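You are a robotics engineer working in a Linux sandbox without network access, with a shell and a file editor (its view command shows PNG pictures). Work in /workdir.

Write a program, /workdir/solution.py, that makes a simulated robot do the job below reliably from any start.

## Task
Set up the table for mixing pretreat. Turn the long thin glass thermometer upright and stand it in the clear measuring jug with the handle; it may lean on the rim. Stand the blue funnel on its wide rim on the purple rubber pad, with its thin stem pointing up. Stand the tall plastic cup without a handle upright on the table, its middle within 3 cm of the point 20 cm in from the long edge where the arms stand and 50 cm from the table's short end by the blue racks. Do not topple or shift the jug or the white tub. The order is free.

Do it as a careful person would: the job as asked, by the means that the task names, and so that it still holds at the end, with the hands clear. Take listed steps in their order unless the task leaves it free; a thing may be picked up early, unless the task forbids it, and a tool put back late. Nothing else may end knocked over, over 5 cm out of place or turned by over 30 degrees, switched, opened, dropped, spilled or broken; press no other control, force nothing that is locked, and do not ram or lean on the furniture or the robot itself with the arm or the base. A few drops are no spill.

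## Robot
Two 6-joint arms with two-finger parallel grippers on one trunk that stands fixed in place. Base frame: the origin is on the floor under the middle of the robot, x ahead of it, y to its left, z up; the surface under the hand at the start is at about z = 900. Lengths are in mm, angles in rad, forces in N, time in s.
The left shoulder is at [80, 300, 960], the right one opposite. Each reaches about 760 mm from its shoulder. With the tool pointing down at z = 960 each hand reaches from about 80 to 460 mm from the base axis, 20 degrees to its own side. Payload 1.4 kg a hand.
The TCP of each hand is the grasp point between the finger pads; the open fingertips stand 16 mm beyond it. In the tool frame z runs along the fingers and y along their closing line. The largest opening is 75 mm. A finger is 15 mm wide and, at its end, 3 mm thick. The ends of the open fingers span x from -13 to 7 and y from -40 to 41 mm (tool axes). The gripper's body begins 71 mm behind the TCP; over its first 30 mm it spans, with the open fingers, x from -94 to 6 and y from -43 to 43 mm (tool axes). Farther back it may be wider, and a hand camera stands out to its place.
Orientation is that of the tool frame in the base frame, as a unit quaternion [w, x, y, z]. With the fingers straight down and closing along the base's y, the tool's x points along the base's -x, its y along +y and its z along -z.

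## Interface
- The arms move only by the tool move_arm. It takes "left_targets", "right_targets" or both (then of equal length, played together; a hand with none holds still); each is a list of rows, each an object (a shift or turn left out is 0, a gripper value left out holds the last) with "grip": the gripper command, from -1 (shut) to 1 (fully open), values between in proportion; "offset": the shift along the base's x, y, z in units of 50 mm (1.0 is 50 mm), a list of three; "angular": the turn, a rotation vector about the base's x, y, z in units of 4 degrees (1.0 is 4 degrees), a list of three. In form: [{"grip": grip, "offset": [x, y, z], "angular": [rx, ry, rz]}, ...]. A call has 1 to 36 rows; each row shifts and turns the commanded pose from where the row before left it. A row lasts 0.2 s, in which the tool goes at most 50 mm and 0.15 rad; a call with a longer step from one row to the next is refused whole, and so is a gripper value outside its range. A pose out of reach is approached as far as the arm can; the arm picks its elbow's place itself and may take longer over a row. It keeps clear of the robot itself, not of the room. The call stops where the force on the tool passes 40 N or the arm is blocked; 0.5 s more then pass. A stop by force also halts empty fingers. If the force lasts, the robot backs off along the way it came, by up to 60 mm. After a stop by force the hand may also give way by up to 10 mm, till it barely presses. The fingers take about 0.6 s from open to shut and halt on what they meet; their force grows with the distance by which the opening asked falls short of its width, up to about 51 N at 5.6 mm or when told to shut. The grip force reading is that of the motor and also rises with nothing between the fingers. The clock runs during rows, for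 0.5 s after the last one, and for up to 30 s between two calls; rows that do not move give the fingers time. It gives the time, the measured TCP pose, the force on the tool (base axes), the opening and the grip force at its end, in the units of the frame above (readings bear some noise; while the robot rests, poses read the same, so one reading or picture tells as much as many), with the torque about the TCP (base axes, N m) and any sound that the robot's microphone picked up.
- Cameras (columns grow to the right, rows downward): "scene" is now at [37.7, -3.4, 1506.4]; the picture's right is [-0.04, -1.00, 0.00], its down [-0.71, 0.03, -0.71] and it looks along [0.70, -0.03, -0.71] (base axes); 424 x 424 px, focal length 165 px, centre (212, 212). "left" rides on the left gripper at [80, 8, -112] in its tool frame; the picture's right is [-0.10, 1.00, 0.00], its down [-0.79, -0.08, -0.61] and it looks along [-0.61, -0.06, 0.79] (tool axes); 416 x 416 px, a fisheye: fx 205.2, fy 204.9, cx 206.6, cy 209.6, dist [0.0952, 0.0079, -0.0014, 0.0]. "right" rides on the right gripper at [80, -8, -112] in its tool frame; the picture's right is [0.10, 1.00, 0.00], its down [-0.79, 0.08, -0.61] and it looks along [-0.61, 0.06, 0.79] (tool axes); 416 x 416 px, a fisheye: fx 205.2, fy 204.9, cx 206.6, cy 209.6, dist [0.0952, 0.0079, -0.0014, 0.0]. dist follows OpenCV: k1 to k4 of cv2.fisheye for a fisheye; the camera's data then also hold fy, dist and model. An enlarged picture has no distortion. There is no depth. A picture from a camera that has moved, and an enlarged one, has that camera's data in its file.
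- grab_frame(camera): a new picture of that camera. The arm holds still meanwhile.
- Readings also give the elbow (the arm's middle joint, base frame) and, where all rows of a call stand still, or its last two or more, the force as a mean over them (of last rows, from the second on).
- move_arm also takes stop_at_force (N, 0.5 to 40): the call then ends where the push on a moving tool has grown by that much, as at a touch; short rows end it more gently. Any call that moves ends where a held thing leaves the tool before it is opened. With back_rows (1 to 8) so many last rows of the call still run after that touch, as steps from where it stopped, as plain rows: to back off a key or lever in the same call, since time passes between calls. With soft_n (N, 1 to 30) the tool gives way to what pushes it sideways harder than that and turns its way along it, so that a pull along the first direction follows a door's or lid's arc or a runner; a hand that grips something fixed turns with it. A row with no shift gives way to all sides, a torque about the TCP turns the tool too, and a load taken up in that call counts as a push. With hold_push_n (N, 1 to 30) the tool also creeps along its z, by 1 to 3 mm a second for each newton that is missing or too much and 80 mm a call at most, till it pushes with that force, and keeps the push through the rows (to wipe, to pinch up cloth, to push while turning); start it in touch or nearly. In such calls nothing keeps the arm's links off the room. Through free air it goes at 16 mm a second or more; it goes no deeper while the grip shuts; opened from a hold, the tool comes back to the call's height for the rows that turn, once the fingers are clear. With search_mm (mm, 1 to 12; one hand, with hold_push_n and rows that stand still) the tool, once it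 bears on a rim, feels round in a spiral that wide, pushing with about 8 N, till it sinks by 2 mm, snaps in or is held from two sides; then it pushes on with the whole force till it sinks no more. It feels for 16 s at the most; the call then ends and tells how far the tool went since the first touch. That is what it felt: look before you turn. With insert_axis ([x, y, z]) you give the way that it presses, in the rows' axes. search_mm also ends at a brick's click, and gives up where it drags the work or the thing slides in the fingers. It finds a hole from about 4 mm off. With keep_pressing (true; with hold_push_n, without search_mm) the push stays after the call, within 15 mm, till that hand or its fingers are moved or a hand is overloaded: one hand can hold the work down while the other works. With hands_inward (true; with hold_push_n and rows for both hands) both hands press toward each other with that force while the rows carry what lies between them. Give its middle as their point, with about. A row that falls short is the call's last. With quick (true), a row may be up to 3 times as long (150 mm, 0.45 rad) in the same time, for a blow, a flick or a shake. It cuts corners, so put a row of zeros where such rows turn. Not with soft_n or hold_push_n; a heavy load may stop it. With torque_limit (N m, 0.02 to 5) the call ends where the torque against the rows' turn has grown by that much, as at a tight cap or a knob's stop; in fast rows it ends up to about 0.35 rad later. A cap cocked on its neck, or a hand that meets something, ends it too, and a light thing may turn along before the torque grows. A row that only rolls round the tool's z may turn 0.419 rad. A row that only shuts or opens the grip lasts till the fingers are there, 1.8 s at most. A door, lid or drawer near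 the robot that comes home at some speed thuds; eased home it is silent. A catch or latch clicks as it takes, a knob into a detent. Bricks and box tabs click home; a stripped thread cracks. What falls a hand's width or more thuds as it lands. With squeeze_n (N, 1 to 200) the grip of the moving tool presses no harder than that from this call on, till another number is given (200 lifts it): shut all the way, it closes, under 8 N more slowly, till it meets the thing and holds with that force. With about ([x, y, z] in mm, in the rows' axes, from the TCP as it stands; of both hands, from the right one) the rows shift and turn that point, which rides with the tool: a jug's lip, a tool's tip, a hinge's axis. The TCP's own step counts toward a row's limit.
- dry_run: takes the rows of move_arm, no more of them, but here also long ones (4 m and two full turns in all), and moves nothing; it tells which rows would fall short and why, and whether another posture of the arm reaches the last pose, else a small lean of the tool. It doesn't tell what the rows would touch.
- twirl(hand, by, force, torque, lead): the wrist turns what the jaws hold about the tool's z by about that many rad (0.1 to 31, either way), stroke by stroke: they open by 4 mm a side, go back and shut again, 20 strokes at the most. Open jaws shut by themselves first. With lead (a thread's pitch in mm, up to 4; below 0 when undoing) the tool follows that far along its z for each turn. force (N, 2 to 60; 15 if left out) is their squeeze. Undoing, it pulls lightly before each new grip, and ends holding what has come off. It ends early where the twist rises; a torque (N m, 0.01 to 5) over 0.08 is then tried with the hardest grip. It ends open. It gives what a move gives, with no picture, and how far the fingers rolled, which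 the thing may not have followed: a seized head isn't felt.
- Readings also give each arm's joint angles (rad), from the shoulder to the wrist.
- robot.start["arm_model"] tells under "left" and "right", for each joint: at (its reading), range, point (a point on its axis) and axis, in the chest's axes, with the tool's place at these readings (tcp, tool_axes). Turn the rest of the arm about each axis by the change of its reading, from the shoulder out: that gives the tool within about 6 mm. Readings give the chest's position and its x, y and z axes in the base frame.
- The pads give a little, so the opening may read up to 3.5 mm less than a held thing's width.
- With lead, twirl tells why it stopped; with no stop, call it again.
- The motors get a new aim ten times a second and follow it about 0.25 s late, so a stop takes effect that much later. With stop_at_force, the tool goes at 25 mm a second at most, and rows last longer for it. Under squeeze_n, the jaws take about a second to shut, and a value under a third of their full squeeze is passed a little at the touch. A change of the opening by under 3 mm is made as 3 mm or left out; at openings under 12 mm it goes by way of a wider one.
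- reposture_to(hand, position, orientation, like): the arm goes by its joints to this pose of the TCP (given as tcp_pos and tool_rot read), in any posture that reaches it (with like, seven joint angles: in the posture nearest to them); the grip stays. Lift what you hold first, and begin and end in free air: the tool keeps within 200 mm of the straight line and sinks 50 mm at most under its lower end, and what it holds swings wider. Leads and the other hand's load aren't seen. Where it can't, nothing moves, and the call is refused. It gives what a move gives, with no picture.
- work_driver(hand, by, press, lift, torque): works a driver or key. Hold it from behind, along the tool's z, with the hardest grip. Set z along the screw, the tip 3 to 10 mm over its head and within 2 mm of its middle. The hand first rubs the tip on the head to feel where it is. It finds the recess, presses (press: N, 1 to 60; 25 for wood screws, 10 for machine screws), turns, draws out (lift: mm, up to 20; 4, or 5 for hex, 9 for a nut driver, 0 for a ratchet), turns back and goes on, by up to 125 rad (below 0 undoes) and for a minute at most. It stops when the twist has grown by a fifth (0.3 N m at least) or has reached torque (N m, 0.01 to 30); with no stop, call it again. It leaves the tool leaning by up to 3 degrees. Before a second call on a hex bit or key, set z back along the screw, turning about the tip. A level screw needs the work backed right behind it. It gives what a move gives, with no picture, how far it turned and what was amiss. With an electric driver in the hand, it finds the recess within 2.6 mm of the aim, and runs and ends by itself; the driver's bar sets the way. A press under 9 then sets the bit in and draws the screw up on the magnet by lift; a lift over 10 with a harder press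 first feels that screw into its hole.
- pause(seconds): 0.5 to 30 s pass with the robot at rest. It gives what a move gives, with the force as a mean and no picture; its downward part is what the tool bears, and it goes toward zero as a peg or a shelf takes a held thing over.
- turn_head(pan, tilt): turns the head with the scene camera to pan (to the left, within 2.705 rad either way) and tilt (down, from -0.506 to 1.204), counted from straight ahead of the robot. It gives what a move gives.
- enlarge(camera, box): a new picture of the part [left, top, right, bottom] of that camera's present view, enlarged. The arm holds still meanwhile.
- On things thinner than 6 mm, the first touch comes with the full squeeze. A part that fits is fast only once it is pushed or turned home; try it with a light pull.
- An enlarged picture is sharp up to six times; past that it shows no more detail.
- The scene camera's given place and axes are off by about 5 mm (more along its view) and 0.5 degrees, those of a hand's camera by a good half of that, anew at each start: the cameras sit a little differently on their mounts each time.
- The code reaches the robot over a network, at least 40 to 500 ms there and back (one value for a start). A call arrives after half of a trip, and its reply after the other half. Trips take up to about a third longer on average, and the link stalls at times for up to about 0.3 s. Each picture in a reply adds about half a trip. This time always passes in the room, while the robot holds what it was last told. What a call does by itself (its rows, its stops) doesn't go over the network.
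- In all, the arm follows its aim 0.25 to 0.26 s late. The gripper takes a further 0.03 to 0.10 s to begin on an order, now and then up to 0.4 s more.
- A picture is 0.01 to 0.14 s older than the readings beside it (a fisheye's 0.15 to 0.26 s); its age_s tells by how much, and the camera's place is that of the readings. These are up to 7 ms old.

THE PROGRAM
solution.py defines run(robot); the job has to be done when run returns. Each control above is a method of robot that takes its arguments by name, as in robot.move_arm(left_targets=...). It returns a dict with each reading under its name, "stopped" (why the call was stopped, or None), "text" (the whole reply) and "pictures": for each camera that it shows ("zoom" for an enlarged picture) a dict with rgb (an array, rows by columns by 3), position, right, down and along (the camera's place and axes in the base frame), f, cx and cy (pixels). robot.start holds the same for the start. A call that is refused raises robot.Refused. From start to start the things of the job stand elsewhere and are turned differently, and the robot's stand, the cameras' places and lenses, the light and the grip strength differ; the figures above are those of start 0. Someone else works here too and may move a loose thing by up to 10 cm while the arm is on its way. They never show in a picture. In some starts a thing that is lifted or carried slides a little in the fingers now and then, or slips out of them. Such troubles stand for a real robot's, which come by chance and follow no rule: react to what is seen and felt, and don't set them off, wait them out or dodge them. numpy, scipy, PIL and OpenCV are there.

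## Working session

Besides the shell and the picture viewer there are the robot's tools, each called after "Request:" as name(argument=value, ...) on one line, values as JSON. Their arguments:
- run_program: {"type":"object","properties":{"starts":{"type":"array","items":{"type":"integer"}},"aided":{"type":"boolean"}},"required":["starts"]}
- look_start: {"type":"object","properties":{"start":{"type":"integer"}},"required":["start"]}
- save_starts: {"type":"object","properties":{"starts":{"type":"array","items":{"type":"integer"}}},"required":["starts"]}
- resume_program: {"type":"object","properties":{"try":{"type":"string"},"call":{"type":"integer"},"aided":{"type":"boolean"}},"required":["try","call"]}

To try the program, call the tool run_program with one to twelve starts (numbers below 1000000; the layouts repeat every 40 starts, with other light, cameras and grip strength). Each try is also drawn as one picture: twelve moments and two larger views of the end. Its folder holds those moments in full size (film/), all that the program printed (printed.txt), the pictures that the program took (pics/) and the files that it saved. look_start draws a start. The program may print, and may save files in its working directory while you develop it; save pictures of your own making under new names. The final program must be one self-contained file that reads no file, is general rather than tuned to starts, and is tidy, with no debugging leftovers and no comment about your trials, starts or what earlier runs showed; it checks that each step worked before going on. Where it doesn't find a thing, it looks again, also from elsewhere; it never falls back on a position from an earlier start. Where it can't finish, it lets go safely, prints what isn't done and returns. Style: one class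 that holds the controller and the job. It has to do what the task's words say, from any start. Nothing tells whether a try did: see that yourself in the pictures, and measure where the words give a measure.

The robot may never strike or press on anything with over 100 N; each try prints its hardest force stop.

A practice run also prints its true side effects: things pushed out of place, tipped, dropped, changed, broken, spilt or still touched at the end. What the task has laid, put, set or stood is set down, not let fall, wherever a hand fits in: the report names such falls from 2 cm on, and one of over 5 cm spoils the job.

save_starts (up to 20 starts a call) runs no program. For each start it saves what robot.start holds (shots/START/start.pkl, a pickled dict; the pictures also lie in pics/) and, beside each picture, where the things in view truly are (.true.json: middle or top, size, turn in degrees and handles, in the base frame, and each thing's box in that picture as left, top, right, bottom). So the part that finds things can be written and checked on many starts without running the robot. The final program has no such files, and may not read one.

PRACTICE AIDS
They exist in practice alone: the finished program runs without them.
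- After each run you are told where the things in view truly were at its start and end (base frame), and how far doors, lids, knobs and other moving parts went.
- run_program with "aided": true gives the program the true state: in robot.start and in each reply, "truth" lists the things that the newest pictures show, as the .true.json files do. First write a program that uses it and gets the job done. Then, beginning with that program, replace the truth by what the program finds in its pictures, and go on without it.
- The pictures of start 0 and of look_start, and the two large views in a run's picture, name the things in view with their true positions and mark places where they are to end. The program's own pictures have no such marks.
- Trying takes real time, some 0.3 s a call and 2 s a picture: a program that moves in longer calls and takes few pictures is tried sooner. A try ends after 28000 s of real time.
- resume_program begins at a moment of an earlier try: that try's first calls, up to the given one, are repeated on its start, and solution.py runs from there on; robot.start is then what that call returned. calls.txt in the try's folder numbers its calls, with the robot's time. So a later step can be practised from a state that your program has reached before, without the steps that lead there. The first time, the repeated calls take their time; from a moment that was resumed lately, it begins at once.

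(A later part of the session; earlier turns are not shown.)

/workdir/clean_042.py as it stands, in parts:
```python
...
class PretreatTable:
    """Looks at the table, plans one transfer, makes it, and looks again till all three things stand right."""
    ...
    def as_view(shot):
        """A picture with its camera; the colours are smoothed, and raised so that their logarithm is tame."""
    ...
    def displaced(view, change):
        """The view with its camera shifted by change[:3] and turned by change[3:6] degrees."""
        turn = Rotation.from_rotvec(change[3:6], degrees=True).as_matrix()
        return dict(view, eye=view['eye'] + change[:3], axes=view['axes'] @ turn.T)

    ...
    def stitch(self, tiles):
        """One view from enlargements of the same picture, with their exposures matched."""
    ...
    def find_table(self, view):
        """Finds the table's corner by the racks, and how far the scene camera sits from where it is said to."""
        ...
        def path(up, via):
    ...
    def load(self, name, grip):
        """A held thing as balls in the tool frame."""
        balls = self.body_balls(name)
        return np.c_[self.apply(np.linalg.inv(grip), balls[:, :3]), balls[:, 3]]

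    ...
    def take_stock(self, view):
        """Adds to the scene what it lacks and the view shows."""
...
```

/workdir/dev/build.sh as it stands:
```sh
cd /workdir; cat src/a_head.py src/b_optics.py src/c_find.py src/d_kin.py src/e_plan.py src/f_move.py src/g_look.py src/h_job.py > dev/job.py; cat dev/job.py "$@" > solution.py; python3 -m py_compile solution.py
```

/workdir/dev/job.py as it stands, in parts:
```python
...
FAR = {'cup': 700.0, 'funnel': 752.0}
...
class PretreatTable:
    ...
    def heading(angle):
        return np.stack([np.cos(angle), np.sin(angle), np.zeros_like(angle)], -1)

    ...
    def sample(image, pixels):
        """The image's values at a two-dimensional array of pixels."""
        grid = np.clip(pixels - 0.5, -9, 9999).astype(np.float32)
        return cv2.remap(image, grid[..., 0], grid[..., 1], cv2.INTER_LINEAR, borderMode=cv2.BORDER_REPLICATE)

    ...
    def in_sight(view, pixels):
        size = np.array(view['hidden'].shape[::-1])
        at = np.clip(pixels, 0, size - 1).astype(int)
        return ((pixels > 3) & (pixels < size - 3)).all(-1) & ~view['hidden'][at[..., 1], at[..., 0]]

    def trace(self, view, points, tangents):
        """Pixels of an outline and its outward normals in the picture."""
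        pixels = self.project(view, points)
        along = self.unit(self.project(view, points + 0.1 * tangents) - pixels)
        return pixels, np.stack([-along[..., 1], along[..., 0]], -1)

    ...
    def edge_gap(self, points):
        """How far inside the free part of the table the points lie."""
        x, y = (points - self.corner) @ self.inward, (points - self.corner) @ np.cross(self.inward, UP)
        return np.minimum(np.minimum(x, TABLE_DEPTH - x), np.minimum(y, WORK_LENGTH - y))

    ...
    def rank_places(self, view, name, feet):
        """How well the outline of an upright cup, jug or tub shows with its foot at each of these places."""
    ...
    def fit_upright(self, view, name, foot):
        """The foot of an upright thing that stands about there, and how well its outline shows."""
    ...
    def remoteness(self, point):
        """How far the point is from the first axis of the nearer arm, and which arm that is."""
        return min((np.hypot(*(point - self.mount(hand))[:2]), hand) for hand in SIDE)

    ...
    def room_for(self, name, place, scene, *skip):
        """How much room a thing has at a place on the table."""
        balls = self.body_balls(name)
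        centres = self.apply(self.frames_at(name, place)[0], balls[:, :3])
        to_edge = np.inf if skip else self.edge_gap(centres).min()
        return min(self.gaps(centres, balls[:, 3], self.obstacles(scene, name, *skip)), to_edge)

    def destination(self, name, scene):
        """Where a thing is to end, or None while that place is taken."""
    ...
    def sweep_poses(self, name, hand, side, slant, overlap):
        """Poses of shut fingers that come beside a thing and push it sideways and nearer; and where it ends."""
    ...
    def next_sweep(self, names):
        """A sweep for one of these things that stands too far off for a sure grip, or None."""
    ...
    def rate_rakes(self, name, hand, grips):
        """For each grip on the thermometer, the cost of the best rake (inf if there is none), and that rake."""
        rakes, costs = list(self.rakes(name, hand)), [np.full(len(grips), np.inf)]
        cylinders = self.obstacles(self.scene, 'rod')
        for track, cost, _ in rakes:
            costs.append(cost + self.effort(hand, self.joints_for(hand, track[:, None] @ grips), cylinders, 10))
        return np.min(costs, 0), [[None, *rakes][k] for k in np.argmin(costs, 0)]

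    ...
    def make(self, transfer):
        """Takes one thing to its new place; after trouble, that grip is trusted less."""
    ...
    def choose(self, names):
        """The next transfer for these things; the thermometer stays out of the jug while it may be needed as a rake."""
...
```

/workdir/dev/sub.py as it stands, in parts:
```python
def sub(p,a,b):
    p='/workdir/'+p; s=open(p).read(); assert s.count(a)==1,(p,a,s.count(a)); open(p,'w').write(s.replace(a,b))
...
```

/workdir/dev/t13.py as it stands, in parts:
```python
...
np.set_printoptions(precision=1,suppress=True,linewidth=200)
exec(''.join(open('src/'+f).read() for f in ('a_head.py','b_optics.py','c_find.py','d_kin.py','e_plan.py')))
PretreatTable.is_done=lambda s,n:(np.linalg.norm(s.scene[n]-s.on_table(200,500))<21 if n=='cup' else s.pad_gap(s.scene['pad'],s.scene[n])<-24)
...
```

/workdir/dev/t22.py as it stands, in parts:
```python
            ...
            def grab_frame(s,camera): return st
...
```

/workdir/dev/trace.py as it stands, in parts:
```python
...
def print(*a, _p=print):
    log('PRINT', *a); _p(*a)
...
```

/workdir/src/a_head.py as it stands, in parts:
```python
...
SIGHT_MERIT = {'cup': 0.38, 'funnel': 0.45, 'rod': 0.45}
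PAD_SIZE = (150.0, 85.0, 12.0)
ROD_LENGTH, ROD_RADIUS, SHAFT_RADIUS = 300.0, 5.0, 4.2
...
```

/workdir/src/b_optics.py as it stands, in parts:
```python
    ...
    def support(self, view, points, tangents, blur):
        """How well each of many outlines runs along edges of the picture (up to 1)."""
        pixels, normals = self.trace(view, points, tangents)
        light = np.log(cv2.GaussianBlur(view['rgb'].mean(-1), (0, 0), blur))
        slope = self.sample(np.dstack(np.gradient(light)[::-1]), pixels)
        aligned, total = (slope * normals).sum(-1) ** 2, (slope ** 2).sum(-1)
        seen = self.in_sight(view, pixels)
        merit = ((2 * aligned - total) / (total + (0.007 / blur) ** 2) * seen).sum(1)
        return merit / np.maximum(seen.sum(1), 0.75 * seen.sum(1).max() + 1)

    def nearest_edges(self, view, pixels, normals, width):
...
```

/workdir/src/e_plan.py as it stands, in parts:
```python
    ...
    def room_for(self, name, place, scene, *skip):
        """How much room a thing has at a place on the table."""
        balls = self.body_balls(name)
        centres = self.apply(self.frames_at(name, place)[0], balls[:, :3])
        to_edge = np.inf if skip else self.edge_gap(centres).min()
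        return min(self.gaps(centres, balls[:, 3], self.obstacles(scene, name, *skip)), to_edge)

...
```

```bash
cd /workdir && awk '/def cylinders_of/,0' src/d_kin.py; cat dev/trace.py
```

```text
    def cylinders_of(self, name, place):
        """A thing as upright cylinders (x, y, radius, top)."""
        if name == 'pad':
            return np.array([(*(place[0] + k * place[1])[:2], 54, place[0][2]) for k in (-42, 0, 42)])
        if self.stands(name, place):
            return np.array([(*place[0][:2], 115 + 35 * np.hypot(*place[1][:2]), TABLE_Z + ROD_LENGTH + 5)])
        if name == 'rod':
            return np.array([(*(place[0] + k * place[1])[:2], 14, TABLE_Z + 13) for k in np.linspace(8, 292, 11)])
        if name == 'jug' and self.handle is not None:
            return np.array([(*(place + k * way)[:2], radius, place[2] + 147)
                             for k, radius in JUG_PARTS for way in self.handle])
        return np.array([(*place[:2], radius, place[2] + top) for radius, top in ENVELOPE[name]])

    def obstacles(self, scene, *skip):
        """The trunk, the press and a scene's things as cylinders; what doesn't show counts where it last was."""
        press = self.on_table(0, WORK_LENGTH + 9000)
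        places = {**self.last_seen, **scene}
        things = [self.cylinders_of(name, place) for name, place in places.items() if name not in skip]
        return np.vstack([(0, 0, 70, 1600), (*press[:2], 9000, PRESS_TOP), *things])

    @staticmethod
    def body_balls(name):
        """A thing of the job as balls (x, y, z, radius) in its own frame."""
        if name == 'rod':
            return np.array([(x, 0, 0, 6) for x in np.linspace(5, ROD_LENGTH - 5, 15)])
        around = np.linspace(0, 2 * np.pi, 10, endpoint=False)
        rings = {'cup': [(28, 8, 8), (20, 60, 22), (24, 118, 25)], 'funnel': [(68, 8, 8), (30, 20, 18)]}[name]
        return np.array([(r * np.cos(a), r * np.sin(a), z, size) for r, z, size in rings for a in around])

    @staticmethod
    def gaps(centres, radii, cylinders):
        """The least distance of each set of balls from the cylinders; below zero where they overlap."""
        beside = np.hypot(centres[..., :1] - cylinders[:, 0], centres[..., 1:2] - cylinders[:, 1]) - cylinders[:, 2]
        above = centres[..., 2:] - cylinders[:, 3]
        distance = np.hypot(np.maximum(beside, 0), np.maximum(above, 0)) + np.minimum(np.maximum(beside, above), 0)
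        return (distance.min(-1) - radii).min(-1)

    def clearance(self, hand, q, cylinders, opening, load=None):
        """The least gap that arm, hand and load (balls in the tool frame) leave to the things and the table."""
        elbow, forearm, wrist, tool = self.links(hand, q)
        fingers = FINGER_BALLS + [0, opening / 2, 0, 0]
        balls = np.vstack([fingers, fingers * [1, -1, 1, 1], HAND_BALLS] + ([] if load is None else [load]))
        arm = [elbow + (forearm - elbow) * k for k in (0, 0.25, 0.5, 0.75, 1)] + [(forearm + wrist) / 2]
        centres = np.concatenate([self.apply(tool, balls[:, :3]), np.stack(arm, -3)[..., :3, 3]], -2)
        radii = np.append(balls[:, 3], [ARM_RADIUS] * len(arm))
        over_table = centres[..., 2] - radii - TABLE_Z + 5
        over_table[..., [0, 1, len(fingers), len(fingers) + 1]] += 30
        over_table[..., 2 * len(fingers) + len(HAND_BALLS):len(balls)] += 15
        return np.minimum(self.gaps(centres, radii, cylinders), over_table.min(-1))

    def clearest(self, hand, paths, cylinders, opening, load=None):
        """The first of these paths (arrays of joint angles) that keeps well clear, else the best clear one, or None."""
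        best, best_gap = None, -8.0
        for path in paths:
            if not np.isnan(path).any():
                gaps = self.clearance(hand, path, cylinders, opening, load)
                moves = np.diff(self.tool_pose(hand, path)[:, :3, 3], axis=0)
                travel = np.append(0, np.linalg.norm(moves, axis=1).cumsum())
                needed = np.minimum(np.minimum(gaps[0] + 0.1 * travel, gaps[-1] + 0.1 * (travel[-1] - travel)) - 4, 22)
                if (gaps >= needed).all():
                    return path
                if gaps.min() > 4 and (gaps - needed).min() > best_gap:
                    best, best_gap = path, (gaps - needed).min()
        return best

    @staticmethod
    def through(stops, step):
        """Points at most about one step apart on the straight lines through the stops."""
        legs = [np.linspace(a, b, int(np.nan_to_num(np.abs((b - a) / step).max())) + 2)[1:]
                for a, b in zip(stops, stops[1:])]
        return np.vstack([stops[0], *legs])

    def free_path(self, hand, start, end, cylinders, opening, load=None):
        """Joint angles from start to end, by way of higher poses where the direct way isn't clear."""
        def escapes(q):
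            pose = self.tool_pose(hand, q)
            ways = [self.joints_for(hand, self.drawn_back(hand, pose, up, back))
                    for up, back in ((50, 20), (100, 50), (30, 90), (170, 90), (100, 0))]
            return [[]] + [[way] for way in ways if not np.isnan(way[0])]

        def length(stops):
            return (np.abs(np.diff(stops, axis=0)) * JOINT_SWAY).sum() + 0.2 * len(stops)

        high = [np.array([base, *shape, *wrist]) for base in (start[0], end[0], start[0] + 0.5, start[0] - 0.5)
                for shape in (HOME[1:4], LOOKOUT, (0.3, 0.6, 1.2), (0.2, 0.9, 0.6))
                for wrist in (start[4:], end[4:])]
        middles = [[]] + [[q] for q in high] + [[q, np.append(end[0], q[1:])] for q in high[:8]]
        options = [[start, *a, *b, *c, end] for a, b, c in itertools.product(escapes(start), middles, escapes(end))]
        options.sort(key=length)
        return self.clearest(hand, (self.through(stops, 0.04) for stops in options), cylinders, opening, load)

    def low_path(self, hand, start, end, cylinders, load):
        """Joint angles from start to end that keep the load low and well over the table, in case it slips; or None."""
        def risk(q):
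            middle = self.apply(self.tool_pose(hand, q), load[:, :3]).mean(-2)
            height = middle[..., 2] - TABLE_Z
            overhang = np.maximum(80 + height / 2 - self.edge_gap(middle), 0)
            tight = np.maximum(55 - self.clearance(hand, q, cylinders, 10, load), 0)
            return 0.3 + (height / 100) ** 2 + (overhang / 30) ** 2 + (tight / 8) ** 2 + self.strain(q).sum(-1)

        def toil(bends):
            """The path's squared steps, weighed by their risk, and how that sum changes with each bend."""
            q = guess + tents @ bends.reshape(-1, 6)
            risks, moves = risk(q + 1e-4 * np.eye(7, 6, -1)[:, None]), np.diff(q, axis=0) * JOINT_SWAY
            weights, squares = risks[0, 1:] + risks[0, :-1], (moves ** 2).sum(1)
            slopes = ((risks[1:] - risks[0]).T[1:-1] / 1e-4 * (squares[1:] + squares[:-1])[:, None]
                      - 2 * JOINT_SWAY * np.diff(weights[:, None] * moves, axis=0))
            return weights @ squares, (tents[1:-1].T @ slopes).ravel()

        if np.isnan([start, end]).any():
            return None
        plain = self.free_path(hand, start, end, cylinders, 10, load)
        guess = self.through([start, end], 0.04) if plain is None else plain
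        tents = np.maximum(1 - np.abs(np.linspace(0, 12, len(guess))[:, None] - np.arange(1, 12)), 0)
        fit = minimize(toil, np.zeros(6 * tents.shape[1]), jac=True, method='L-BFGS-B', options={'maxiter': 100})
        low, high = JOINT_LOW + self.play[hand], JOINT_HIGH + self.play[hand]
        bent = self.through(np.clip(guess + tents @ fit.x.reshape(-1, 6), low, high), 0.04)
        return self.clearest(hand, [path for path in (bent, plain) if path is not None], cylinders, 10, load)

    def level_path(self, hand, start, end, cylinders, load):
        """Joint angles between two poses that differ by a turn about the vertical: as low and short as is clear."""
        a, b = start[:3, 3], end[:3, 3]
        turned = end[:3, :3] @ start[:3, :3].T
        twist = np.arctan2(turned[1, 0], turned[0, 0]) - self.bearing(hand, b) + self.bearing(hand, a)
        roll = self.joints_for(hand, start)[5] - self.joints_for(hand, end)[5]
        twist = (twist - roll + np.pi) % (2 * np.pi) - np.pi + roll

        def path(up, via):
            level = max(a[2], b[2]) + up
            over_a, over_b = (self.drawn_back(hand, pose, level - pose[2, 3], 0.5 * (level - pose[2, 3]))[:3, 3]
                              for pose in (start, end))
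            middle = [] if via is None else [(*via[:2], level, twist / 2)]
            stops = np.array([(*a, 0), (*over_a, 0), *middle, (*over_b, twist), (*b, twist)])
            track = self.through(stops, np.array([15, 15, 15, 0.06]))
            angles = self.bearing(hand, track[:, :3]) - self.bearing(hand, a) + track[:, 3]
            return self.joints_for(hand, self.shift(track[:, :3]) @ self.turn(2, angles) @ self.shift(-a) @ start)

        vias = sorted(self.grid(70, 50), key=lambda p: np.linalg.norm((p - a)[:2]) + np.linalg.norm((p - b)[:2]))
        paths = (path(up, via) for up in (0, 25, 80, 125, 150) for via in [None, *vias[:50]])
        return self.clearest(hand, paths, cylinders, 10, load)

    def grid(self, margin, step):
        """Points on the free part of the table that one of the hands comes near."""
        points = self.on_table(*np.meshgrid(np.arange(margin, TABLE_DEPTH - margin, step),
                                            np.arange(margin, WORK_LENGTH - margin, step))).reshape(-1, 3)
        return points[np.min([np.linalg.norm(points - self.mount(hand), axis=1) for hand in SIDE], axis=0) < 700]



import pickle, copy, time as _time
_STATES = []
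np.set_printoptions(precision=1, suppress=True, linewidth=200)
_LOG = []; _VIEWS = []
def log(*a): _LOG.append(' '.join(str(x) for x in a))
class Spy:
    def __init__(s, r): s._r = r; s.n = 0; s.truth = {}
    def __getattr__(s, k):
        v = getattr(s._r, k)
        if k in ('start', 'Refused'): return v
        def f(**kw):
            s.n += 1; o = v(**kw)
            if o.get('truth'): s.truth.update({t['name']: t for t in o['truth']})
            return o
        return f
NAMES = {'cup': 'plastic cup', 'funnel': 'funnel', 'rod': 'lab thermometer', 'jug': 'measuring jug', 'pad': 'rubber pad'}
_JOINTS = []
class Traced(PretreatTable):
    fits = []
    def command(s, h, poses, pace):
        q0 = s.read_joints(h); super().command(h, poses, pace); p = s.play[h]; s.play[h] = 0 * p; _JOINTS.append((s.robot.n, h, q0, s.joints_for(h, s.aim[h]), s.read_joints(h), s.reading[h + '_contact_force'], s.width(h))); s.play[h] = p
    def tr(s, n):
        t = s.robot.truth.get(NAMES[n]); return '' if t is None else 'TRUE %s y%s t%s z%s' % (t['centre'], t.get('yaw'), t.get('tilt'), t.get('foot_top_z'))
    def L(s, *a): log('#%d %.0fs' % (s.robot.n, s.reading['clock']), *a)
    def survey(s):
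        super().survey(); s.L('SURVEY', {k: (v if isinstance(v, np.ndarray) else np.hstack([v[0], 100 * v[1]])).round().astype(int).tolist() for k, v in s.scene.items()}, [n for n in TASKS if s.is_done(n)])
    def make(s, t):
        g = t['grip']; s.L('MAKE', t['name'], t['hand'], 'cost %.1f tilt %.0f' % (t['cost'], np.degrees(np.arcsin(-g[2, 2]))), g[:3, 3], 'to', np.hstack(t['place'])); super().make(t)
    def draw_nearer(s, t):
        s.L('SWEEP', t['name'], t['hand'], t['side'], 'worth %.0f' % (t['worth'] / 70), 'D %.0f' % np.hypot(*(s.scene[t['name']] - s.mount(t['hand']))[:2])); super().draw_nearer(t)
    def view_from(s, h, b):
        v = super().view_from(h, b); s.L('  gauge', h, np.degrees(s.play[h]), (np.array(s.fit[1]) * 100).round()); return v
    def revise(s, t):
        a = t['number']; super().revise(t); s.L('  REVISE', a, t['number'], 'cost %.1f' % t['cost'])
    def best_fit(s, view, outlines, starts, model, *a):
        x, m = super().best_fit(view, outlines, starts, model, *a); s.fit = x, m; s.fits.append((x, m))
        _VIEWS.append((s.robot.n, (view['rgb'] - 12).clip(0, 255).astype(np.uint8), view['hidden'], np.vstack([s.project(v, p) for v, p, _ in model(x, x)]))); return x, m
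    def fit_marks(s, view, marks, spread, *a):
        x, lee, m = super().fit_marks(view, marks, spread, *a); s.fit = x, m; s.seen = m
        if view['dist'] is None: _VIEWS.append((s.robot.n, (view['rgb'] - 12).clip(0, 255).astype(np.uint8), view['hidden'], s.project(view, np.vstack([marks(x), marks(0 * x)]))))
        return x, lee, m
    def sight_upright(s, h, n, d):
        a = s.true_pose(h); r = super().sight_upright(h, n, d); x, m = s.fit
        s.L('  sight', np.degrees(s.strayed(h, x[:6])), x[6:], (np.array(m) * 100).round(), 'tcp moves', (s.tool_pose(h, s.read_joints(h) + s.strayed(h, x[:6])) - a)[:3, 3], s.tr(n)); return r
    def sight_rod(s, h, d):
        a = s.true_pose(h); r = super().sight_rod(h, d); x, m = s.fit
        p = s.play[h] if r is None else r[0]; s.L('  sight', np.degrees(p), 'NONE' if r is None else (r[1][0] - s.scene['rod'][0])[:2], s.seen, (np.array(m) * 100).round(), 'tcp moves', (s.tool_pose(h, s.read_joints(h) + p) - a)[:3, 3], s.tr('rod')); return r
    def sight_held(s, h, n, g):
        s.fits = []; r = super().sight_held(h, n, g); f = s.true_pose(h) @ np.linalg.inv(g if r is None else r)
        s.L('  held', *[np.r_[x[:3], np.degrees(x[3:]), 100 * m[0]].round().astype(int) for x, m in s.fits], r is not None, 'foot', f[:3, 3], 'tilt %.0f' % np.degrees(np.arccos(f[2, 2])), 'w', s.width(h), s.tr(n)); return r
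    def sight_again(s, n, h):
        a = s.scene[n]; r = super().sight_again(n, h); s.L('  %s at' % n, s.scene[n][:2], s.scene[n][:2] - a[:2], s.tr(n)); return r
    def rake(s, t):
        s.L('  RAKE', t['raked']); super().rake(t); s.L('  raked to', s.scene[t['raked']])
    def sight_held_rod(s, h, g, j):
        r = super().sight_held_rod(h, g, j); x, m = s.fit; f = s.true_pose(h) @ np.linalg.inv(r[0])
        s.L('  rod', x[:3], np.degrees(x[3:]), r[1], 'end-jug', f[:3, 3] - s.scene['jug'], 'way', f[:2, 0] * 100, 'mid', f[:3, 3] + 150 * f[:3, 0], s.tr('rod')[:27]); return r
    def settle(s, h, p, *a):
        n = s.robot.n; super().settle(h, p, *a); s.L('    settle', p[:3, 3], 'err', (s.true_pose(h) - p)[:3, 3], 'calls', s.robot.n - n, )
    def touch_down(s, h, p):
        n = s.robot.n; r = super().touch_down(h, p); s.L('    touch', r, p[:3, 3], 'err', (s.true_pose(h) - p)[:3, 3], 'calls', s.robot.n - n); return r
    def shut(s, h, f):
        super().shut(h, f); s.L('  shut w', s.width(h), s.reading[h + '_gripper_force'])
    def hand_view(s, h):
        v = super().hand_view(h); _STATES.append((s.robot.n, h, dict(v, rgb=v['rgb'].astype(np.float16)), copy.deepcopy({k: getattr(s, k) for k in ('scene', 'play', 'corner', 'inward')}), {k: x for k, x in s.reading.items() if k != 'pictures'})); return v
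    def recover(s, t):
        s.L('RECOVER', s.reading['stopped'], [l for l in s.reading['text'].split('\n') if 'reach' in l]); super().recover(t)
def print(*a, _p=print):
    log('PRINT', *a); _p(*a)
def run(robot, job=None):
    try: (job or Traced.run)(Traced(Spy(robot)))
    finally:
        open('log.txt', 'w').write('\n'.join(_LOG) + '\n'); pickle.dump(_VIEWS, open('views.pkl', 'wb')); pickle.dump(_JOINTS, open('joints.pkl', 'wb')); pickle.dump(_STATES, open('states.pkl', 'wb'))
```

```bash
cd /workdir && cat > solution.py <<'E'
import numpy as np
def run(robot):
    s = robot.start
    print(s['clock'], s['left_tcp_pos'], s['left_tool_rot'], s['left_width'], s['left_gripper_force'], s['left_joint angles'], s['stopped'])
    for i in range(3):
        r = robot.grab_frame(camera='scene')
        print(r['clock'], [(t['name'], t.get('centre'), t.get('tilt')) for t in r.get('truth', []) if t['name'] in ('plastic cup', 'funnel')])
        robot.grab_frame(camera='left')
E
```

```text
(no output)
```

Request:
resume_program(try="043_start2026", call=167, aided=true)

```text
start 2026: the program crashed; ended at 304 s after 1 calls; force stops 0; side effects: plastic cup is still touched; picture: runs/044_start2026/film.png
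truly, at the start (base frame, mm): lab thermometer middle [478.0, 28.0, 905.0], turned 107.0 degrees; measuring jug middle [492.0, -340.0, 972.0], turned -122.0 degrees; funnel middle [683.0, -75.0, 962.0], turned -106.0 degrees; rubber pad middle [627.0, 180.0, 906.0], turned 128.0 degrees; plastic cup middle [831.0, 288.0, 970.0], turned -80.0 degrees; white table far end top [780.0, -120.0, 900.0], turned 0.0 degrees; white ink tub middle [932.0, -11.0, 954.0], turned -90.0 degrees
truly, at the end (base frame, mm): lab thermometer middle [449.0, -330.0, 1053.0], turned -166.0 degrees; measuring jug middle [492.0, -340.0, 972.0], turned -122.0 degrees; funnel middle [623.0, 163.0, 974.0], turned -85.0 degrees; rubber pad middle [627.0, 180.0, 906.0], turned 128.0 degrees; plastic cup middle [721.0, 369.0, 997.0], turned -93.0 degrees; white table far end top [780.0, -120.0, 900.0], turned 0.0 degrees; white ink tub middle [932.0, -11.0, 954.0], turned -90.0 degrees; lid middle [932.0, -11.0, 1006.0], turned -90.0 degrees
303.2 [712.9, 324.5, 1070.7] [0.535, 0.129, 0.835, -0.004] 3.7 23.7 [-0.075, 0.841, 0.0, 0.654, 0.527, 1.361, -0.248] None
Traceback (most recent call last):
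  File "solution.py", line 7, in run
    print(r['clock'], [(t['name'], t.get('centre'), t.get('tilt')) for t in r.get('truth', []) if t['name'] in ('plastic cup', 'funnel')])
          ~^^^^^^^^^
KeyError: 'clock'
```

Request:
resume_program(try="043_start2026", call=168, aided=true)

```text
start 2026: the program crashed; ended at 307 s after 1 calls; force stops 0; side effects: plastic cup tipped; picture: runs/045_start2026/film.png
truly, at the start (base frame, mm): lab thermometer middle [478.0, 28.0, 905.0], turned 107.0 degrees; measuring jug middle [492.0, -340.0, 972.0], turned -122.0 degrees; funnel middle [683.0, -75.0, 962.0], turned -106.0 degrees; rubber pad middle [627.0, 180.0, 906.0], turned 128.0 degrees; plastic cup middle [831.0, 288.0, 970.0], turned -80.0 degrees; white table far end top [780.0, -120.0, 900.0], turned 0.0 degrees; white ink tub middle [932.0, -11.0, 954.0], turned -90.0 degrees
truly, at the end (base frame, mm): lab thermometer middle [449.0, -330.0, 1053.0], turned -166.0 degrees; measuring jug middle [492.0, -340.0, 972.0], turned -122.0 degrees; funnel middle [623.0, 163.0, 974.0], turned -85.0 degrees; rubber pad middle [627.0, 180.0, 906.0], turned 128.0 degrees; plastic cup middle [868.0, 289.0, 941.0], turned 33.0 degrees; white table far end top [780.0, -120.0, 900.0], turned 0.0 degrees; white ink tub middle [932.0, -11.0, 954.0], turned -90.0 degrees; lid middle [932.0, -11.0, 1006.0], turned -90.0 degrees
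306.4 [668.8, 295.4, 1091.4] [0.532, 0.149, 0.833, -0.015] 0.0 0.1 [-0.033, 0.59, 0.0, 0.997, 0.442, 1.356, -0.253] stopped in row 5 (left hand): the held thing left the tool; the commanded pose is now the measured one
Traceback (most recent call last):
  File "solution.py", line 7, in run
    print(r['clock'], [(t['name'], t.get('centre'), t.get('tilt')) for t in r.get('truth', []) if t['name'] in ('plastic cup', 'funnel')])
          ~^^^^^^^^^
KeyError: 'clock'
```

```bash
cd /workdir && grep -l "Moving the cup.*\(left the tool\|not in the hand\)" runs/*/printed.txt | while read f; do d=$(dirname $f); echo "== $d: $(grep 'Moving the cup' $f | cut -c1-90 | tr '\n' '|') $(tail -1 $f)"; done; echo; for n in cup funnel rod; do echo $n $(grep -l "Moving the $n.*left the tool" runs/*/printed.txt | wc -l); done; ls runs | wc -l
cat > solution.py <<'E'
import numpy as np
def run(robot):
    for tilt in (0.81, 0.6, 0.45, 0.3, 0.81, 1.0, 1.2, 0.81):
        robot.turn_head(pan=0.0, tilt=tilt)
        out = []
        for i in range(2):
            p = robot.grab_frame(camera='scene')['pictures']['scene']
            d = (np.array([600, -100, 900.]) - p['position']) @ np.array([p['right'], p['down'], p['along']]).T
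            u, v = int(p['cx'] + p['f'] * d[0] / d[2]), int(p['cy'] + p['f'] * d[1] / d[2])
            g = np.asarray(p['rgb'], float).mean(-1)
            out.append(('full', round(g.mean()), round(np.median(g[v - 8:v + 8, u - 8:u + 8]))))
        for size in (150, 150, 150, 72, 72, 72):
            top = int(np.clip(v - size // 2, 0, 424 - size))
            z = robot.enlarge(camera='scene', box=[u - size // 2, top, u + size // 2, top + size])['pictures']['zoom']
            g = np.asarray(z['rgb'], float).mean(-1)
            out.append((size, round(g.mean()), round(np.median(g[190:230, 190:230])), round(np.percentile(g, 8))))
        print(tilt, out)
E
```

```text
== runs/015_start5: Moving the cup: the cup is not in the hand|Moving the cup: the cup is not in the hand| TypeError: cannot unpack non-iterable NoneType object
== runs/026_start15: Moving the cup: the cup is not in the hand| The table is set.
== runs/034_start46: Moving the cup: the left arm stopped: stopped in row 1 (left hand): the held thing left th| The table is set.
== runs/039_start99: Moving the cup: the cup is not in the hand| The table is set.
== runs/043_start2026: Moving the cup: the left arm stopped: stopped in row 5 (left hand): the held thing left th| Not done: the cup does not stand on its spot
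== runs/043_start2028: Moving the cup: the cup is not in the hand|Moving the cup: the left hand cannot line up with the cup| The table is set.

cup 2
funnel 6
rod 18
191
```

Request:
resume_program(try="043_start2030", call=8, aided=true)

```text
start 2030: the program ran to its end; ended at 39 s after 72 calls; force stops 0; side effects: none; picture: runs/046_start2030/film.png
truly, at the start (base frame, mm): lab thermometer middle [511.0, 102.0, 905.0], turned 157.0 degrees; measuring jug middle [578.0, -228.0, 972.0], turned 166.0 degrees; funnel middle [746.0, 26.0, 962.0], turned 1.0 degrees; rubber pad middle [587.0, 327.0, 906.0], turned 92.0 degrees; plastic cup middle [758.0, 364.0, 970.0], turned 134.0 degrees; white table far end top [780.0, -20.0, 900.0], turned 0.0 degrees; white ink tub middle [938.0, -3.0, 954.0], turned 79.0 degrees; sleeve hoop middle [527.0, -604.0, 989.0], turned -16.0 degrees; sleeve hoop middle [543.0, -610.0, 974.0], turned 0.0 degrees
truly, at the end (base frame, mm): lab thermometer middle [511.0, 102.0, 905.0], turned 157.0 degrees; measuring jug middle [578.0, -228.0, 972.0], turned 166.0 degrees; funnel middle [746.0, 26.0, 962.0], turned 1.0 degrees; rubber pad middle [587.0, 327.0, 906.0], turned 92.0 degrees; plastic cup middle [758.0, 364.0, 970.0], turned 134.0 degrees; white table far end top [780.0, -20.0, 900.0], turned 0.0 degrees; white ink tub middle [938.0, -3.0, 954.0], turned 79.0 degrees
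0.81 [('full', 163, 255), ('full', 164, 255), (150, 209, 255, 124), (150, 209, 255, 124), (150, 209, 255, 124), (72, 242, 255, 206), (72, 242, 255, 206), (72, 242, 255, 206)]
0.6 [('full', 178, 255), ('full', 178, 255), (150, 214, 255, 128), (150, 214, 255, 128), (150, 214, 255, 128), (72, 243, 255, 206), (72, 243, 255, 206), (72, 243, 255, 206)]
0.45 [('full', 183, 255), ('full', 183, 255), (150, 223, 255, 133), (150, 223, 255, 133), (150, 223, 255, 133), (72, 242, 255, 206), (72, 242, 255, 206), (72, 242, 255, 206)]
0.3 [('full', 186, 255), ('full', 186, 255), (150, 237, 255, 144), (150, 237, 255, 144), (150, 237, 255, 144), (72, 243, 255, 208), (72, 243, 255, 208), (72, 243, 255, 208)]
0.81 [('full', 164, 255), ('full', 164, 255), (150, 209, 255, 124), (150, 209, 255, 124), (150, 209, 255, 124), (72, 242, 255, 207), (72, 242, 255, 206), (72, 242, 255, 206)]
1.0 [('full', 163, 255), ('full', 163, 255), (150, 212, 255, 125), (150, 212, 255, 125), (150, 212, 255, 125), (72, 242, 255, 205), (72, 242, 255, 205), (72, 242, 255, 205)]
1.2 [('full', 167, 255), ('full', 167, 255), (150, 221, 255, 128), (150, 221, 255, 128), (150, 221, 255, 128), (72, 242, 255, 203), (72, 242, 255, 203), (72, 242, 255, 203)]
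0.81 [('full', 164, 255), ('full', 164, 255), (150, 209, 255, 124), (150, 209, 255, 124), (150, 209, 255, 124), (72, 242, 255, 206), (72, 242, 255, 206), (72, 242, 255, 206)]
```

```bash
cd /workdir && cp clean_042.py solution.py && cat > dev/t40.py <<'E'
import sys, glob, json, os, numpy as np
from PIL import Image
from multiprocessing import Pool
import cv2; cv2.setNumThreads(1)
sys.path.insert(0,'dev'); import job as J
def shot(f,gain=1.0):
    j=json.load(open(f[:-3]+'json')); a=np.asarray(Image.open(f).convert('RGB'),np.float32)
    j['rgb']=np.clip(a*gain,0,255).round().astype(np.uint8); return j
def blank():
    s=J.PretreatTable.__new__(J.PretreatTable); s.scene={}; s.last_seen={}; s.handle=None; s.head_error=np.zeros(6); return s
def one(d):
    fs=sorted(glob.glob(d+'/pics/*_zoom.png'))
    n=[i for i,f in enumerate(fs) if abs(json.load(open(f[:-3]+'json'))['cx']-212)<3]
    tiles=fs[n[1]:n[2]] if len(n)>2 else fs[n[1]:]
    tiles=tiles[:n[1]-n[0]]
    level=np.percentile(np.asarray(Image.open(tiles[0]).convert('RGB'),float).mean(-1),75)
    res=[]; ref=None
    for over in (None,1.1,1.2,1.3):
        gain=1 if over is None else 255*over/level
        s=blank(); v=s.stitch([s.as_view(shot(f,gain)) for f in tiles])
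        if not s.find_table(v): res.append('NOTABLE'); continue
        s.take_stock(s.displaced(v,s.head_error))
        sc={k:(p if isinstance(p,np.ndarray) else p[0]) for k,p in s.scene.items()}
        if ref is None: ref=sc
        res.append(' '.join(('-'+k if k not in sc else '+'+k if k not in ref else '%s%d'%(k,np.linalg.norm(sc[k]-ref[k]))) for k in J.THINGS if k not in sc or k not in ref or np.linalg.norm(sc[k]-ref[k])>8))
    return d[5:],round(level),res
if __name__=='__main__':
    ds=sorted(glob.glob('runs/04[023]_start*'))
    with Pool() as p:
        for r in p.imap(one,ds): print(r[0],r[1],' | '.join(r[2]))
E
nproc; time python3 dev/t40.py
```

```text
2
040_start2000 225  |  |  | -jug
040_start2001 208  | -tub | -tub | -jug -tub
040_start2002 172  |  | -tub | -jug -tub
040_start2003 208  | -tub | -tub | -jug -tub
040_start2004 211  | -tub | -tub | -jug -tub
040_start2005 230  | -tub | -tub | -jug -tub
040_start2006 203  |  | -tub | -jug -tub
040_start2007 142  | -tub | -tub | -jug -tub
040_start2008 196  |  | -tub | -jug -tub
040_start2009 169  |  |  | -jug -tub
040_start2010 213  | -tub | -jug -tub | -jug -tub
040_start2011 224  | -tub | -tub | -jug -tub
042_start2012 235  | -pad -tub | -pad -tub | -pad -tub
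042_start2013 195  |  | -tub | -jug -tub
042_start2014 216  |  | -tub | -tub
042_start2015 211  |  |  | -jug
042_start2016 203  | -tub | -tub | -jug -tub
042_start2017 227  |  | -jug | -jug
042_start2018 203  | -tub | -tub | -tub
042_start2019 204  | -tub | -tub | -jug -tub
042_start2020 206  | -tub | -tub | -jug -tub
042_start2021 226  | -tub | -tub | -jug -tub
042_start2022 217  |  | -tub | -jug -tub
042_start2023 197  |  |  | -jug
043_start2024 244 -tub | -tub | -tub | -jug -tub
043_start2025 184  |  |  | -jug -tub
043_start2026 210  | -tub | -jug -tub | -jug -tub
043_start2027 217  | -tub | -tub | -jug -tub
043_start2028 157  |  |  | -jug -tub
043_start2029 238  |  | -tub | -jug -tub
043_start2030 255 -jug -tub | -jug -tub | -cup -jug +tub | -cup -jug -tub
043_start2031 213  |  | -tub | -jug -tub
043_start2032 196  | -tub | -tub | -jug -tub
043_start2033 232  |  |  | -jug
043_start2034 187  |  | -tub | -jug -tub
043_start2035 187  |  |  | -jug -tub
real	1m39.020s
user	3m0.269s
sys	0m12.977s
```

```bash
cd /workdir && cat > dev/t41.py <<'E'
import sys, glob, json, os, numpy as np
sys.path.insert(0,'dev'); from t40 import *
def parts(s,view,name,feet):
    got={}
    def sup(view,points,tangents,blur):
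        pixels, normals = s.trace(view, points, tangents)
        light = np.log(cv2.GaussianBlur(view['rgb'].mean(-1), (0, 0), blur))
        slope = s.sample(np.dstack(np.gradient(light)[::-1]), pixels)
        aligned, total = (slope * normals).sum(-1) ** 2, (slope ** 2).sum(-1)
        seen = s.in_sight(view, pixels)
        m=(2 * aligned - total) / (total + (0.007 / blur) ** 2) * seen
        got['m']=m; got['seen']=seen; got['l']=np.exp(s.sample(light,pixels)); return m.mean(1)
    s.support=sup; s.rank_places(view,name,feet); del s.support
    return got
if __name__=='__main__':
    np.set_printoptions(precision=1,suppress=True,linewidth=220)
    d='runs/043_start2030/pics/'
    s=blank(); v=s.stitch([s.as_view(shot(d+f+'_zoom.png')) for f in ('013','014','015')]); s.find_table(v); s.take_stock(s.displaced(v,s.head_error)); print(s.scene)
    jug=s.scene['jug']
    for f in ('026','262','352'):
        v=s.displaced(s.as_view(shot(d+f+'_zoom.png')),s.head_error)
        foot,m=s.fit_upright(v,'jug',jug); print(f,foot,m,s.rank_places(v,'jug',np.array([foot,jug])).round(2).tolist())
        g=parts(s,v,'jug',foot[None]); print(g['m'][0]); print(g['l'][0].round())
E
python3 dev/t41.py
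```

```text
{'pad': (array([584.9, 331.8, 912. ]), array([-0.,  1.,  0.])), 'rod': (array([649.7,  48. , 905. ]), array([-0.9,  0.4,  0. ])), 'funnel': array([736.4,  31.5, 900. ]), 'cup': array([759.3, 371.1, 900. ]), 'jug': array([ 597.9, -229.2,  900. ])}
026 [ 602.4 -231.2  900. ] 0.31893800672228023 [0.43, 0.45]
[ 1.   0.9  1.   1.   1.   1.   0.7  0.9  0.9  0.9  1.   0.9  0.8  0.9  0.9  0.7 -0.   0.1 -0.4 -0.3 -0.1  0.8  0.4 -0.   0.  -0.   0.8  0.   0.   0.   0.   0.  -0.  -0.   0.   0.   0.9  0.   0. ]
[246. 247. 252. 252. 248. 253. 250. 252. 254. 251. 251. 258. 257. 249. 254. 249. 264. 262. 264. 253. 262. 245. 255. 266. 267. 266. 259. 266. 266. 267. 267. 267. 266. 267. 267. 267. 255. 267. 267.]
262 [ 599.4 -229.   900. ] 0.2921848992708707 [0.44, 0.4]
[ 1.   1.   1.   1.   1.   1.   1.   0.8  0.6  0.2  0.6  0.2  0.3  0.8  0.7  0.9  0.3  0.3  0.   0.5  0.6  0.9  0.9  0.  -0.  -0.   0.9 -0.1  0.  -0.  -0.   0.9  0.  -0.  -0.  -0.   0.4  0.  -0. ]
[243. 239. 247. 250. 250. 252. 240. 262. 261. 253. 263. 266. 251. 264. 261. 261. 264. 260. 264. 246. 251. 240. 252. 267. 267. 267. 259. 262. 266. 267. 267. 132. 266. 266. 267. 266. 253. 267. 267.]
352 [ 599.9 -229.3  900. ] 0.2921160135657288 [0.39, 0.39]
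[ 1.   0.9  1.   1.   0.9  1.   1.   0.8  0.6 -0.1  0.7  0.3 -0.3  0.9  0.7  0.9  0.3  0.1  0.   0.1  0.4  0.9  0.9  0.  -0.   0.   0.9 -0.5 -0.   0.  -0.   0.2 -0.   0.  -0.   0.   0.6  0.  -0. ]
[244. 240. 249. 251. 251. 252. 241. 261. 261. 252. 263. 265. 252. 261. 261. 259. 263. 259. 264. 250. 253. 237. 251. 267. 267. 267. 259. 261. 267. 267. 267. 131. 266. 266. 267. 267. 255. 267. 267.]
```

```bash
cd /workdir && python3 - <<'E'
import sys; sys.path.insert(0,'dev')
from sub import *
sub('b_optics.py' if False else 'src/b_optics.py','x','x') if False else None
E
cat dev/sub.py; python3 - <<'E'
from PIL import Image
import numpy as np, glob, os
os.chdir('/workdir')
res={}
for d in sorted(glob.glob('runs/0[234]*_start*')):
    s=int(d.split('start')[1])
    for h in ('left','right'):
        if (s,h) in res: continue
        fs=sorted(glob.glob(d+f'/pics/*_{h}.png'))[1:]
        if len(fs)<3: continue
        res[s,h]=(max((np.asarray(Image.open(f).convert('RGB')).min(-1)>=251).mean() for f in fs),d, np.mean([np.asarray(Image.open(f).convert('RGB')).mean() for f in fs]))
print(len(res))
for k,v in sorted(res.items(),key=lambda kv:-kv[1][0])[:8]: print(k,round(v[0],2),v[1],open(v[1]+'/printed.txt').read()[-200:].replace('\n','|'))
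print('dark')
for k,v in sorted(res.items(),key=lambda kv:kv[1][2])[:4]: print(k,round(v[2]),v[1],open(v[1]+'/printed.txt').read()[-200:].replace('\n','|'))
E
```

```text
def sub(p,a,b):
    p='/workdir/'+p; s=open(p).read(); assert s.count(a)==1,(p,a,s.count(a)); open(p,'w').write(s.replace(a,b))
def method(p,name,new):
    p='/workdir/'+p; s=open(p).read(); import re
    m=re.search(r'^(    @staticmethod\n)?    def %s\(.*?(?=^    def |^    @|^    # ---|^def |\Z)'%name,s,re.S|re.M); assert m,name
    open(p,'w').write(s[:m.start()]+(new.strip('\n')+'\n\n' if new else '')+s[m.end():])
234
(77, 'right') 0.33 runs/033_start77 d: the right hand does not see the rod where it was|Moving the rod: the right hand does not see the rod where it was|Moving the rod: the right hand does not see the rod where it was|The table is set.|
(2032, 'right') 0.29 runs/043_start2032 and does not see the rod where it was|Moving the rod: the right arm stopped: stopped in row 22 (right hand): the held thing left the tool; the commanded pose is now the measured one|The table is set.|
(2016, 'right') 0.29 runs/042_start2016 The table is set.|
(54, 'right') 0.28 runs/034_start54 The table is set.|
(36, 'right') 0.27 runs/029_start36 Moving the cup: a pose is beyond the left arm|The table is set.|
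(54, 'left') 0.25 runs/034_start54 The table is set.|
(7, 'left') 0.24 runs/027_start7 Moving the rod: the right arm stopped: stopped in row 7 (right hand): the held thing left the tool; the commanded pose is now the measured one|The table is set.|
(56, 'left') 0.24 runs/033_start56 Drawing the cup nearer: the left hand does not see the cup where it was|The table is set.|
dark
(2018, 'left') 90 runs/042_start2018 Moving the funnel: the left hand does not see the funnel where it was|The table is set.|
(29, 'left') 96 runs/028_start29 The table is set.|
(25, 'left') 98 runs/026_start25 The table is set.|
(114, 'left') 99 runs/039_start114 The table is set.|
```

```bash
cd /workdir && python3 - <<'E'
import sys; sys.path.insert(0,'dev')
from sub import *
sub('src/b_optics.py','''        """How well each of many outlines runs along edges of the picture (up to 1)."""''','''        """How well each of many outlines runs along edges of the picture (up to 1), with allowance for glare."""''')
sub('src/b_optics.py','''        return merit / np.maximum(seen.sum(1), 0.75 * seen.sum(1).max() + 1)
''','''        count = np.maximum(seen.sum(1), 0.75 * seen.sum(1).max() + 1)
        washed_out = (seen & (self.sample(light, pixels) > np.log(GLARE))).sum(1)
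        return merit / np.maximum(count - washed_out, 0.62 * count)
''')
sub('src/a_head.py','''PAD_SIZE = ''','''GLARE = 263.5                   # a view's brightness from which on the picture is washed out
PAD_SIZE = ''')
sub('src/e_plan.py','''        to_edge = np.inf if skip else self.edge_gap(centres).min()''','''        to_edge = np.inf if 'pad' in skip else self.edge_gap(centres).min()''')
E
cat dev/t37.py; grep -n "room_for" src/*.py | cut -c1-150
```

```text
exec(open('dev/t35.py').read().split("for s in map")[0])
for s in map(int,sys.argv[1:]):
    J=make(s); names=('cup','funnel','rod'); o=[]; t0=time.time()
    for k in range(7):
        m=J.next_transfer(names)
        if m is None: o.append('stuck'); break
        n,h=m['name'],m['hand']; G=m['grip']; dest=J.destination(n,J.scene); final=dest is not None and np.allclose(np.hstack(dest),np.hstack(m['place'])); jug=final and n=='rod'
        if n=='rod':
            o.append('%s%s t%d at%d c%.1f'%('J' if jug else 'S',h[0],np.degrees(np.arcsin(-G[2,2])),G[0,3],m['cost'])+('' if jug else ' E%.0f'%J.edge_gap(m['place'][0]+150*m['place'][1])))
            if jug: break
        else: o.append(n[0]+('' if final else '*'))
        J.scene[n]=m['place']
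        if final: names=tuple(x for x in names if x!=n)
    print(s,'x%.0f'%J.corner[0],' | '.join(o),'%.0fs'%(time.time()-t0),flush=True)
src/e_plan.py:88:    def room_for(self, name, place, scene, *skip):
src/e_plan.py:100:            free = 'pad' in scene and self.room_for(name, scene['pad'][0], scene, 'pad') > 0
src/e_plan.py:104:        return next((place for place in nearby if self.room_for(name, place, scene) > 10), None)
src/e_plan.py:119:        return (places[k] for k in order if self.room_for(name, places[k], scene) > 35)
src/e_plan.py:265:                room = min(self.room_for(name, p, self.scene) for p in (place, (foot + place) / 2))
src/e_plan.py:296:            room = min(self.room_for(name, place, scene, 'rod') for place in places)
src/h_job.py:235:            fits = np.isfinite(cost) and self.room_for('rod', place, self.scene) > 0
```

```bash
cd /workdir && sh dev/build.sh && sed -n 1,30p dev/t35.py | cut -c1-260; cat > dev/t42.py <<'E'
exec(open('dev/t35.py').read().split("for s in map")[0])
import job as M
from multiprocessing import Pool
def one(a):
    s,seed=a
    J=make(s); o=[]; names=('cup','funnel','rod'); rng=np.random.default_rng(seed*100+s)
    if seed:
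        for _ in range(50):
            p=J.scene['cup']+rng.uniform(50,100)*J.heading(rng.uniform(0,2*np.pi))
            if J.room_for('cup',p,J.scene)>25 and J.remoteness(p)[0]>760: J.scene['cup']=p; break
        else: return None
    if all(J.remoteness(J.scene[n])[0]<J.sweep_limit[n]-12 for n in M.FAR): return None
    J.sweep_limit={k:v-12 for k,v in J.sweep_limit.items()}
    o.append('D%d/%d E%d'%(J.remoteness(J.scene['cup'])[0],J.remoteness(J.scene['funnel'])[0],J.edge_gap(J.scene['cup'])))
    for k in range(14):
        if all(J.remoteness(J.scene[n])[0]<=M.FAR[n]+10 for n in M.FAR): break
        if sw:=J.next_sweep([n for n in names if n in M.FAR]):
            n=sw['name']; best=None
            import itertools
            for slant,overlap in itertools.product(np.radians(np.arange(-9,20,3)),range(14,46,2)):
                poses,place=J.sweep_poses(n,sw['hand'],sw['side'],slant,overlap)
                if np.allclose(poses,sw['poses']): J.scene[n]=place; break
            o.append('sw-%s E%d'%(n[0],J.edge_gap(J.scene[n]))); continue
        m=J.choose(names)
        if m is None: o.append('STUCK'); break
        if 'raked' in m:
            n=m['raked']; _,(r,)=J.rate_rakes(n,m['hand'],m['grip'][None]); J.scene[n]=r[2]; o.append('RAKE-%s%s E%d'%(n[0],m['hand'][0],J.edge_gap(r[2]))); continue
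        n=m['name']; dest=J.destination(n,J.scene); final=dest is not None and np.allclose(np.hstack(dest),np.hstack(m['place']))
        o.append(n[0]+('' if final else '*')); J.scene[n]=m['place']
        if final: names=tuple(x for x in names if x!=n)
    return '%d/%d '%(s,seed)+' | '.join(o)
if __name__=='__main__':
    with Pool(2) as p:
        for r in p.imap(one,[(s,seed) for seed in map(int,sys.argv[1:]) for s in range(40)]):
            if r: print(r,flush=True)
E
time python3 dev/t42.py 0
```

```text
import sys; sys.argv=[sys.argv[0]]+sys.argv[1:]
exec(open('dev/t13.py').read().split("if __name__")[0])
def stats(J,h,p,load,cyl):
    if p is None: return 'None'
    T=J.tool_pose(h,p); off,tw=J.steps(T) if hasattr(J,'steps') else (np.diff(T[:,:3,3],axis=0),Rotation.from_matrix(T[1:,:3,:3]@np.swapaxes(T[:-1,:3,:3],1,2)).as_rotvec())
    w=np.maximum(np.linalg.norm(off,axis=1)/50,np.linalg.norm(tw,axis=1)/.15)
    mid=J.apply(T,load[:,:3]).mean(-2); H=mid[1:,2]-900; E=J.edge_gap(mid)[1:]; g=J.clearance(h,p,cyl,10,load)
    return 'res %.2f '%np.minimum(p-JOINT_LOW,JOINT_HIGH-p).min()+'rows %4.1f meanH %3.0f maxH %3.0f minE %4.0f over %.1f gap %3.0f/%3.0f/%3.0f'%(w.sum(),H@w/w.sum(),H.max(),E.min(),w@(E<30+H/4),g[0],g[3:-3].min(),g[-1])
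for s in map(int,sys.argv[1:]):
    J=make(s); names=('cup','funnel','rod')
    for k in range(7):
        m=J.next_transfer(names)
        if m is None: print(s,'stuck'); break
        n,h=m['name'],m['hand']; G=m['grip']; dest=J.destination(n,J.scene); final=dest is not None and np.allclose(np.hstack(dest),np.hstack(m['place'])); jug=final and n=='rod'
        if n=='rod':
            A=J.key_poses(n,h,m['from'],G,False); B=J.key_poses(n,h,m['to'],G,jug); load=J.load(n,G); cyl=J.obstacles(J.scene,n)
            a,b=J.joints_for(h,A[2]),J.joints_for(h,B[2])
            p=J.free_path(h,a,b,cyl,10,load) if jug else J.level_path(h,A[2],B[2],cyl,load)
            t0=time.time(); p2=J.low_path(h,a,b,cyl,load)
            print(s,'jug ' if jug else 'stop',stats(J,h,p,load,cyl),' || ',stats(J,h,p2,load,cyl),'%.1fs'%(time.time()-t0),flush=True)
            if jug: break
        J.scene[n]=m['place']
        if final: names=tuple(x for x in names if x!=n)multiprocessing.pool.RemoteTraceback: 
"""
Traceback (most recent call last):
  File "/workdir/dev/t42.py", line 24, in one
    m=J.choose(names)
      ^^^^^^^^
AttributeError: 'PretreatTable' object has no attribute 'choose'
"""

The above exception was the direct cause of the following exception:

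Traceback (most recent call last):
  File "/workdir/dev/t42.py", line 34, in <module>
    for r in p.imap(one,[(s,seed) for seed in map(int,sys.argv[1:]) for s in range(40)]):
             ~~~~~~^^^^^^^^^^^^^^^^^^^^^^^^^^^^^^^^^^^^^^^^^^^^^^^^^^^^^^^^^^^^^^^^^^^^^
AttributeError: 'PretreatTable' object has no attribute 'choose'

real	0m0.621s
user	0m0.731s
sys	0m0.122s
```

```bash
cd /workdir && sed -n 1,25p dev/t13.py | cut -c1-300; sed -n 1,12p dev/mk.py 2>/dev/null | cut -c1-200
```

```text
import sys,glob,pickle,time,json,collections,numpy as np
np.set_printoptions(precision=1,suppress=True,linewidth=200)
exec(''.join(open('src/'+f).read() for f in ('a_head.py','b_optics.py','c_find.py','d_kin.py','e_plan.py')))
PretreatTable.is_done=lambda s,n:(np.linalg.norm(s.scene[n]-s.on_table(200,500))<21 if n=='cup' else s.pad_gap(s.scene['pad'],s.scene[n])<-24)
PretreatTable.view_round=lambda *a:None; PretreatTable.find_handle=lambda s,*a:s.true_handle
def make(s):
    T={}
    for c in ('scene','left','right'):
        for t in json.load(open(f'shots/{s}/pics/000_{c}.true.json'))['things']: T.setdefault(t['name'],t)
    J=PretreatTable.__new__(PretreatTable); J.play={h:np.zeros(6) for h in SIDE}; J.inward=np.array([1.,0,0]); J.last_seen={}; J.laid={n:[] for n in TASKS}; J.handle=None; J.sweep_limit=dict.fromkeys(FAR,FINGER_REACH)
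    far=T.get('white table far end'); J.corner=(np.array(far.get('top',far.get('centre')))+[-380,520,0]) if far else np.array([300,500,900.])
    way=lambda n:J.heading(np.radians(T[n]['yaw']))
    def c(n,back=0,z=900): p=np.array(T[n]['centre'])-back*way(n); p[2]=z; return p
    J.scene={'cup':c('plastic cup'),'funnel':c('funnel',10),'jug':c('measuring jug',15),'tub':c('white ink tub'),'pad':(c('rubber pad',0,912),way('rubber pad')),'rod':(c('lab thermometer',150,905),way('lab thermometer'))}
    J.true_handle=J.heading(np.radians(T['measuring jug']['yaw']+np.array([-5,5])))
    J.grips={};J.grip_costs={}
    for n in ('cup','funnel','rod'):
        J.grips[n],J.grip_costs[n]=map(np.array,zip(*getattr(J,n+'_grips')()))
    J.mistrust={(n,h):np.zeros(len(J.grips[n])) for n in J.grips for h in SIDE}
    return J
def sim(s):
    J=make(s); names=('cup','funnel','rod'); t0=time.time(); o=[]
    for k in range(7):
        if not names: break
        while w:=J.next_sweep([n for n in names if n in FAR]):
```

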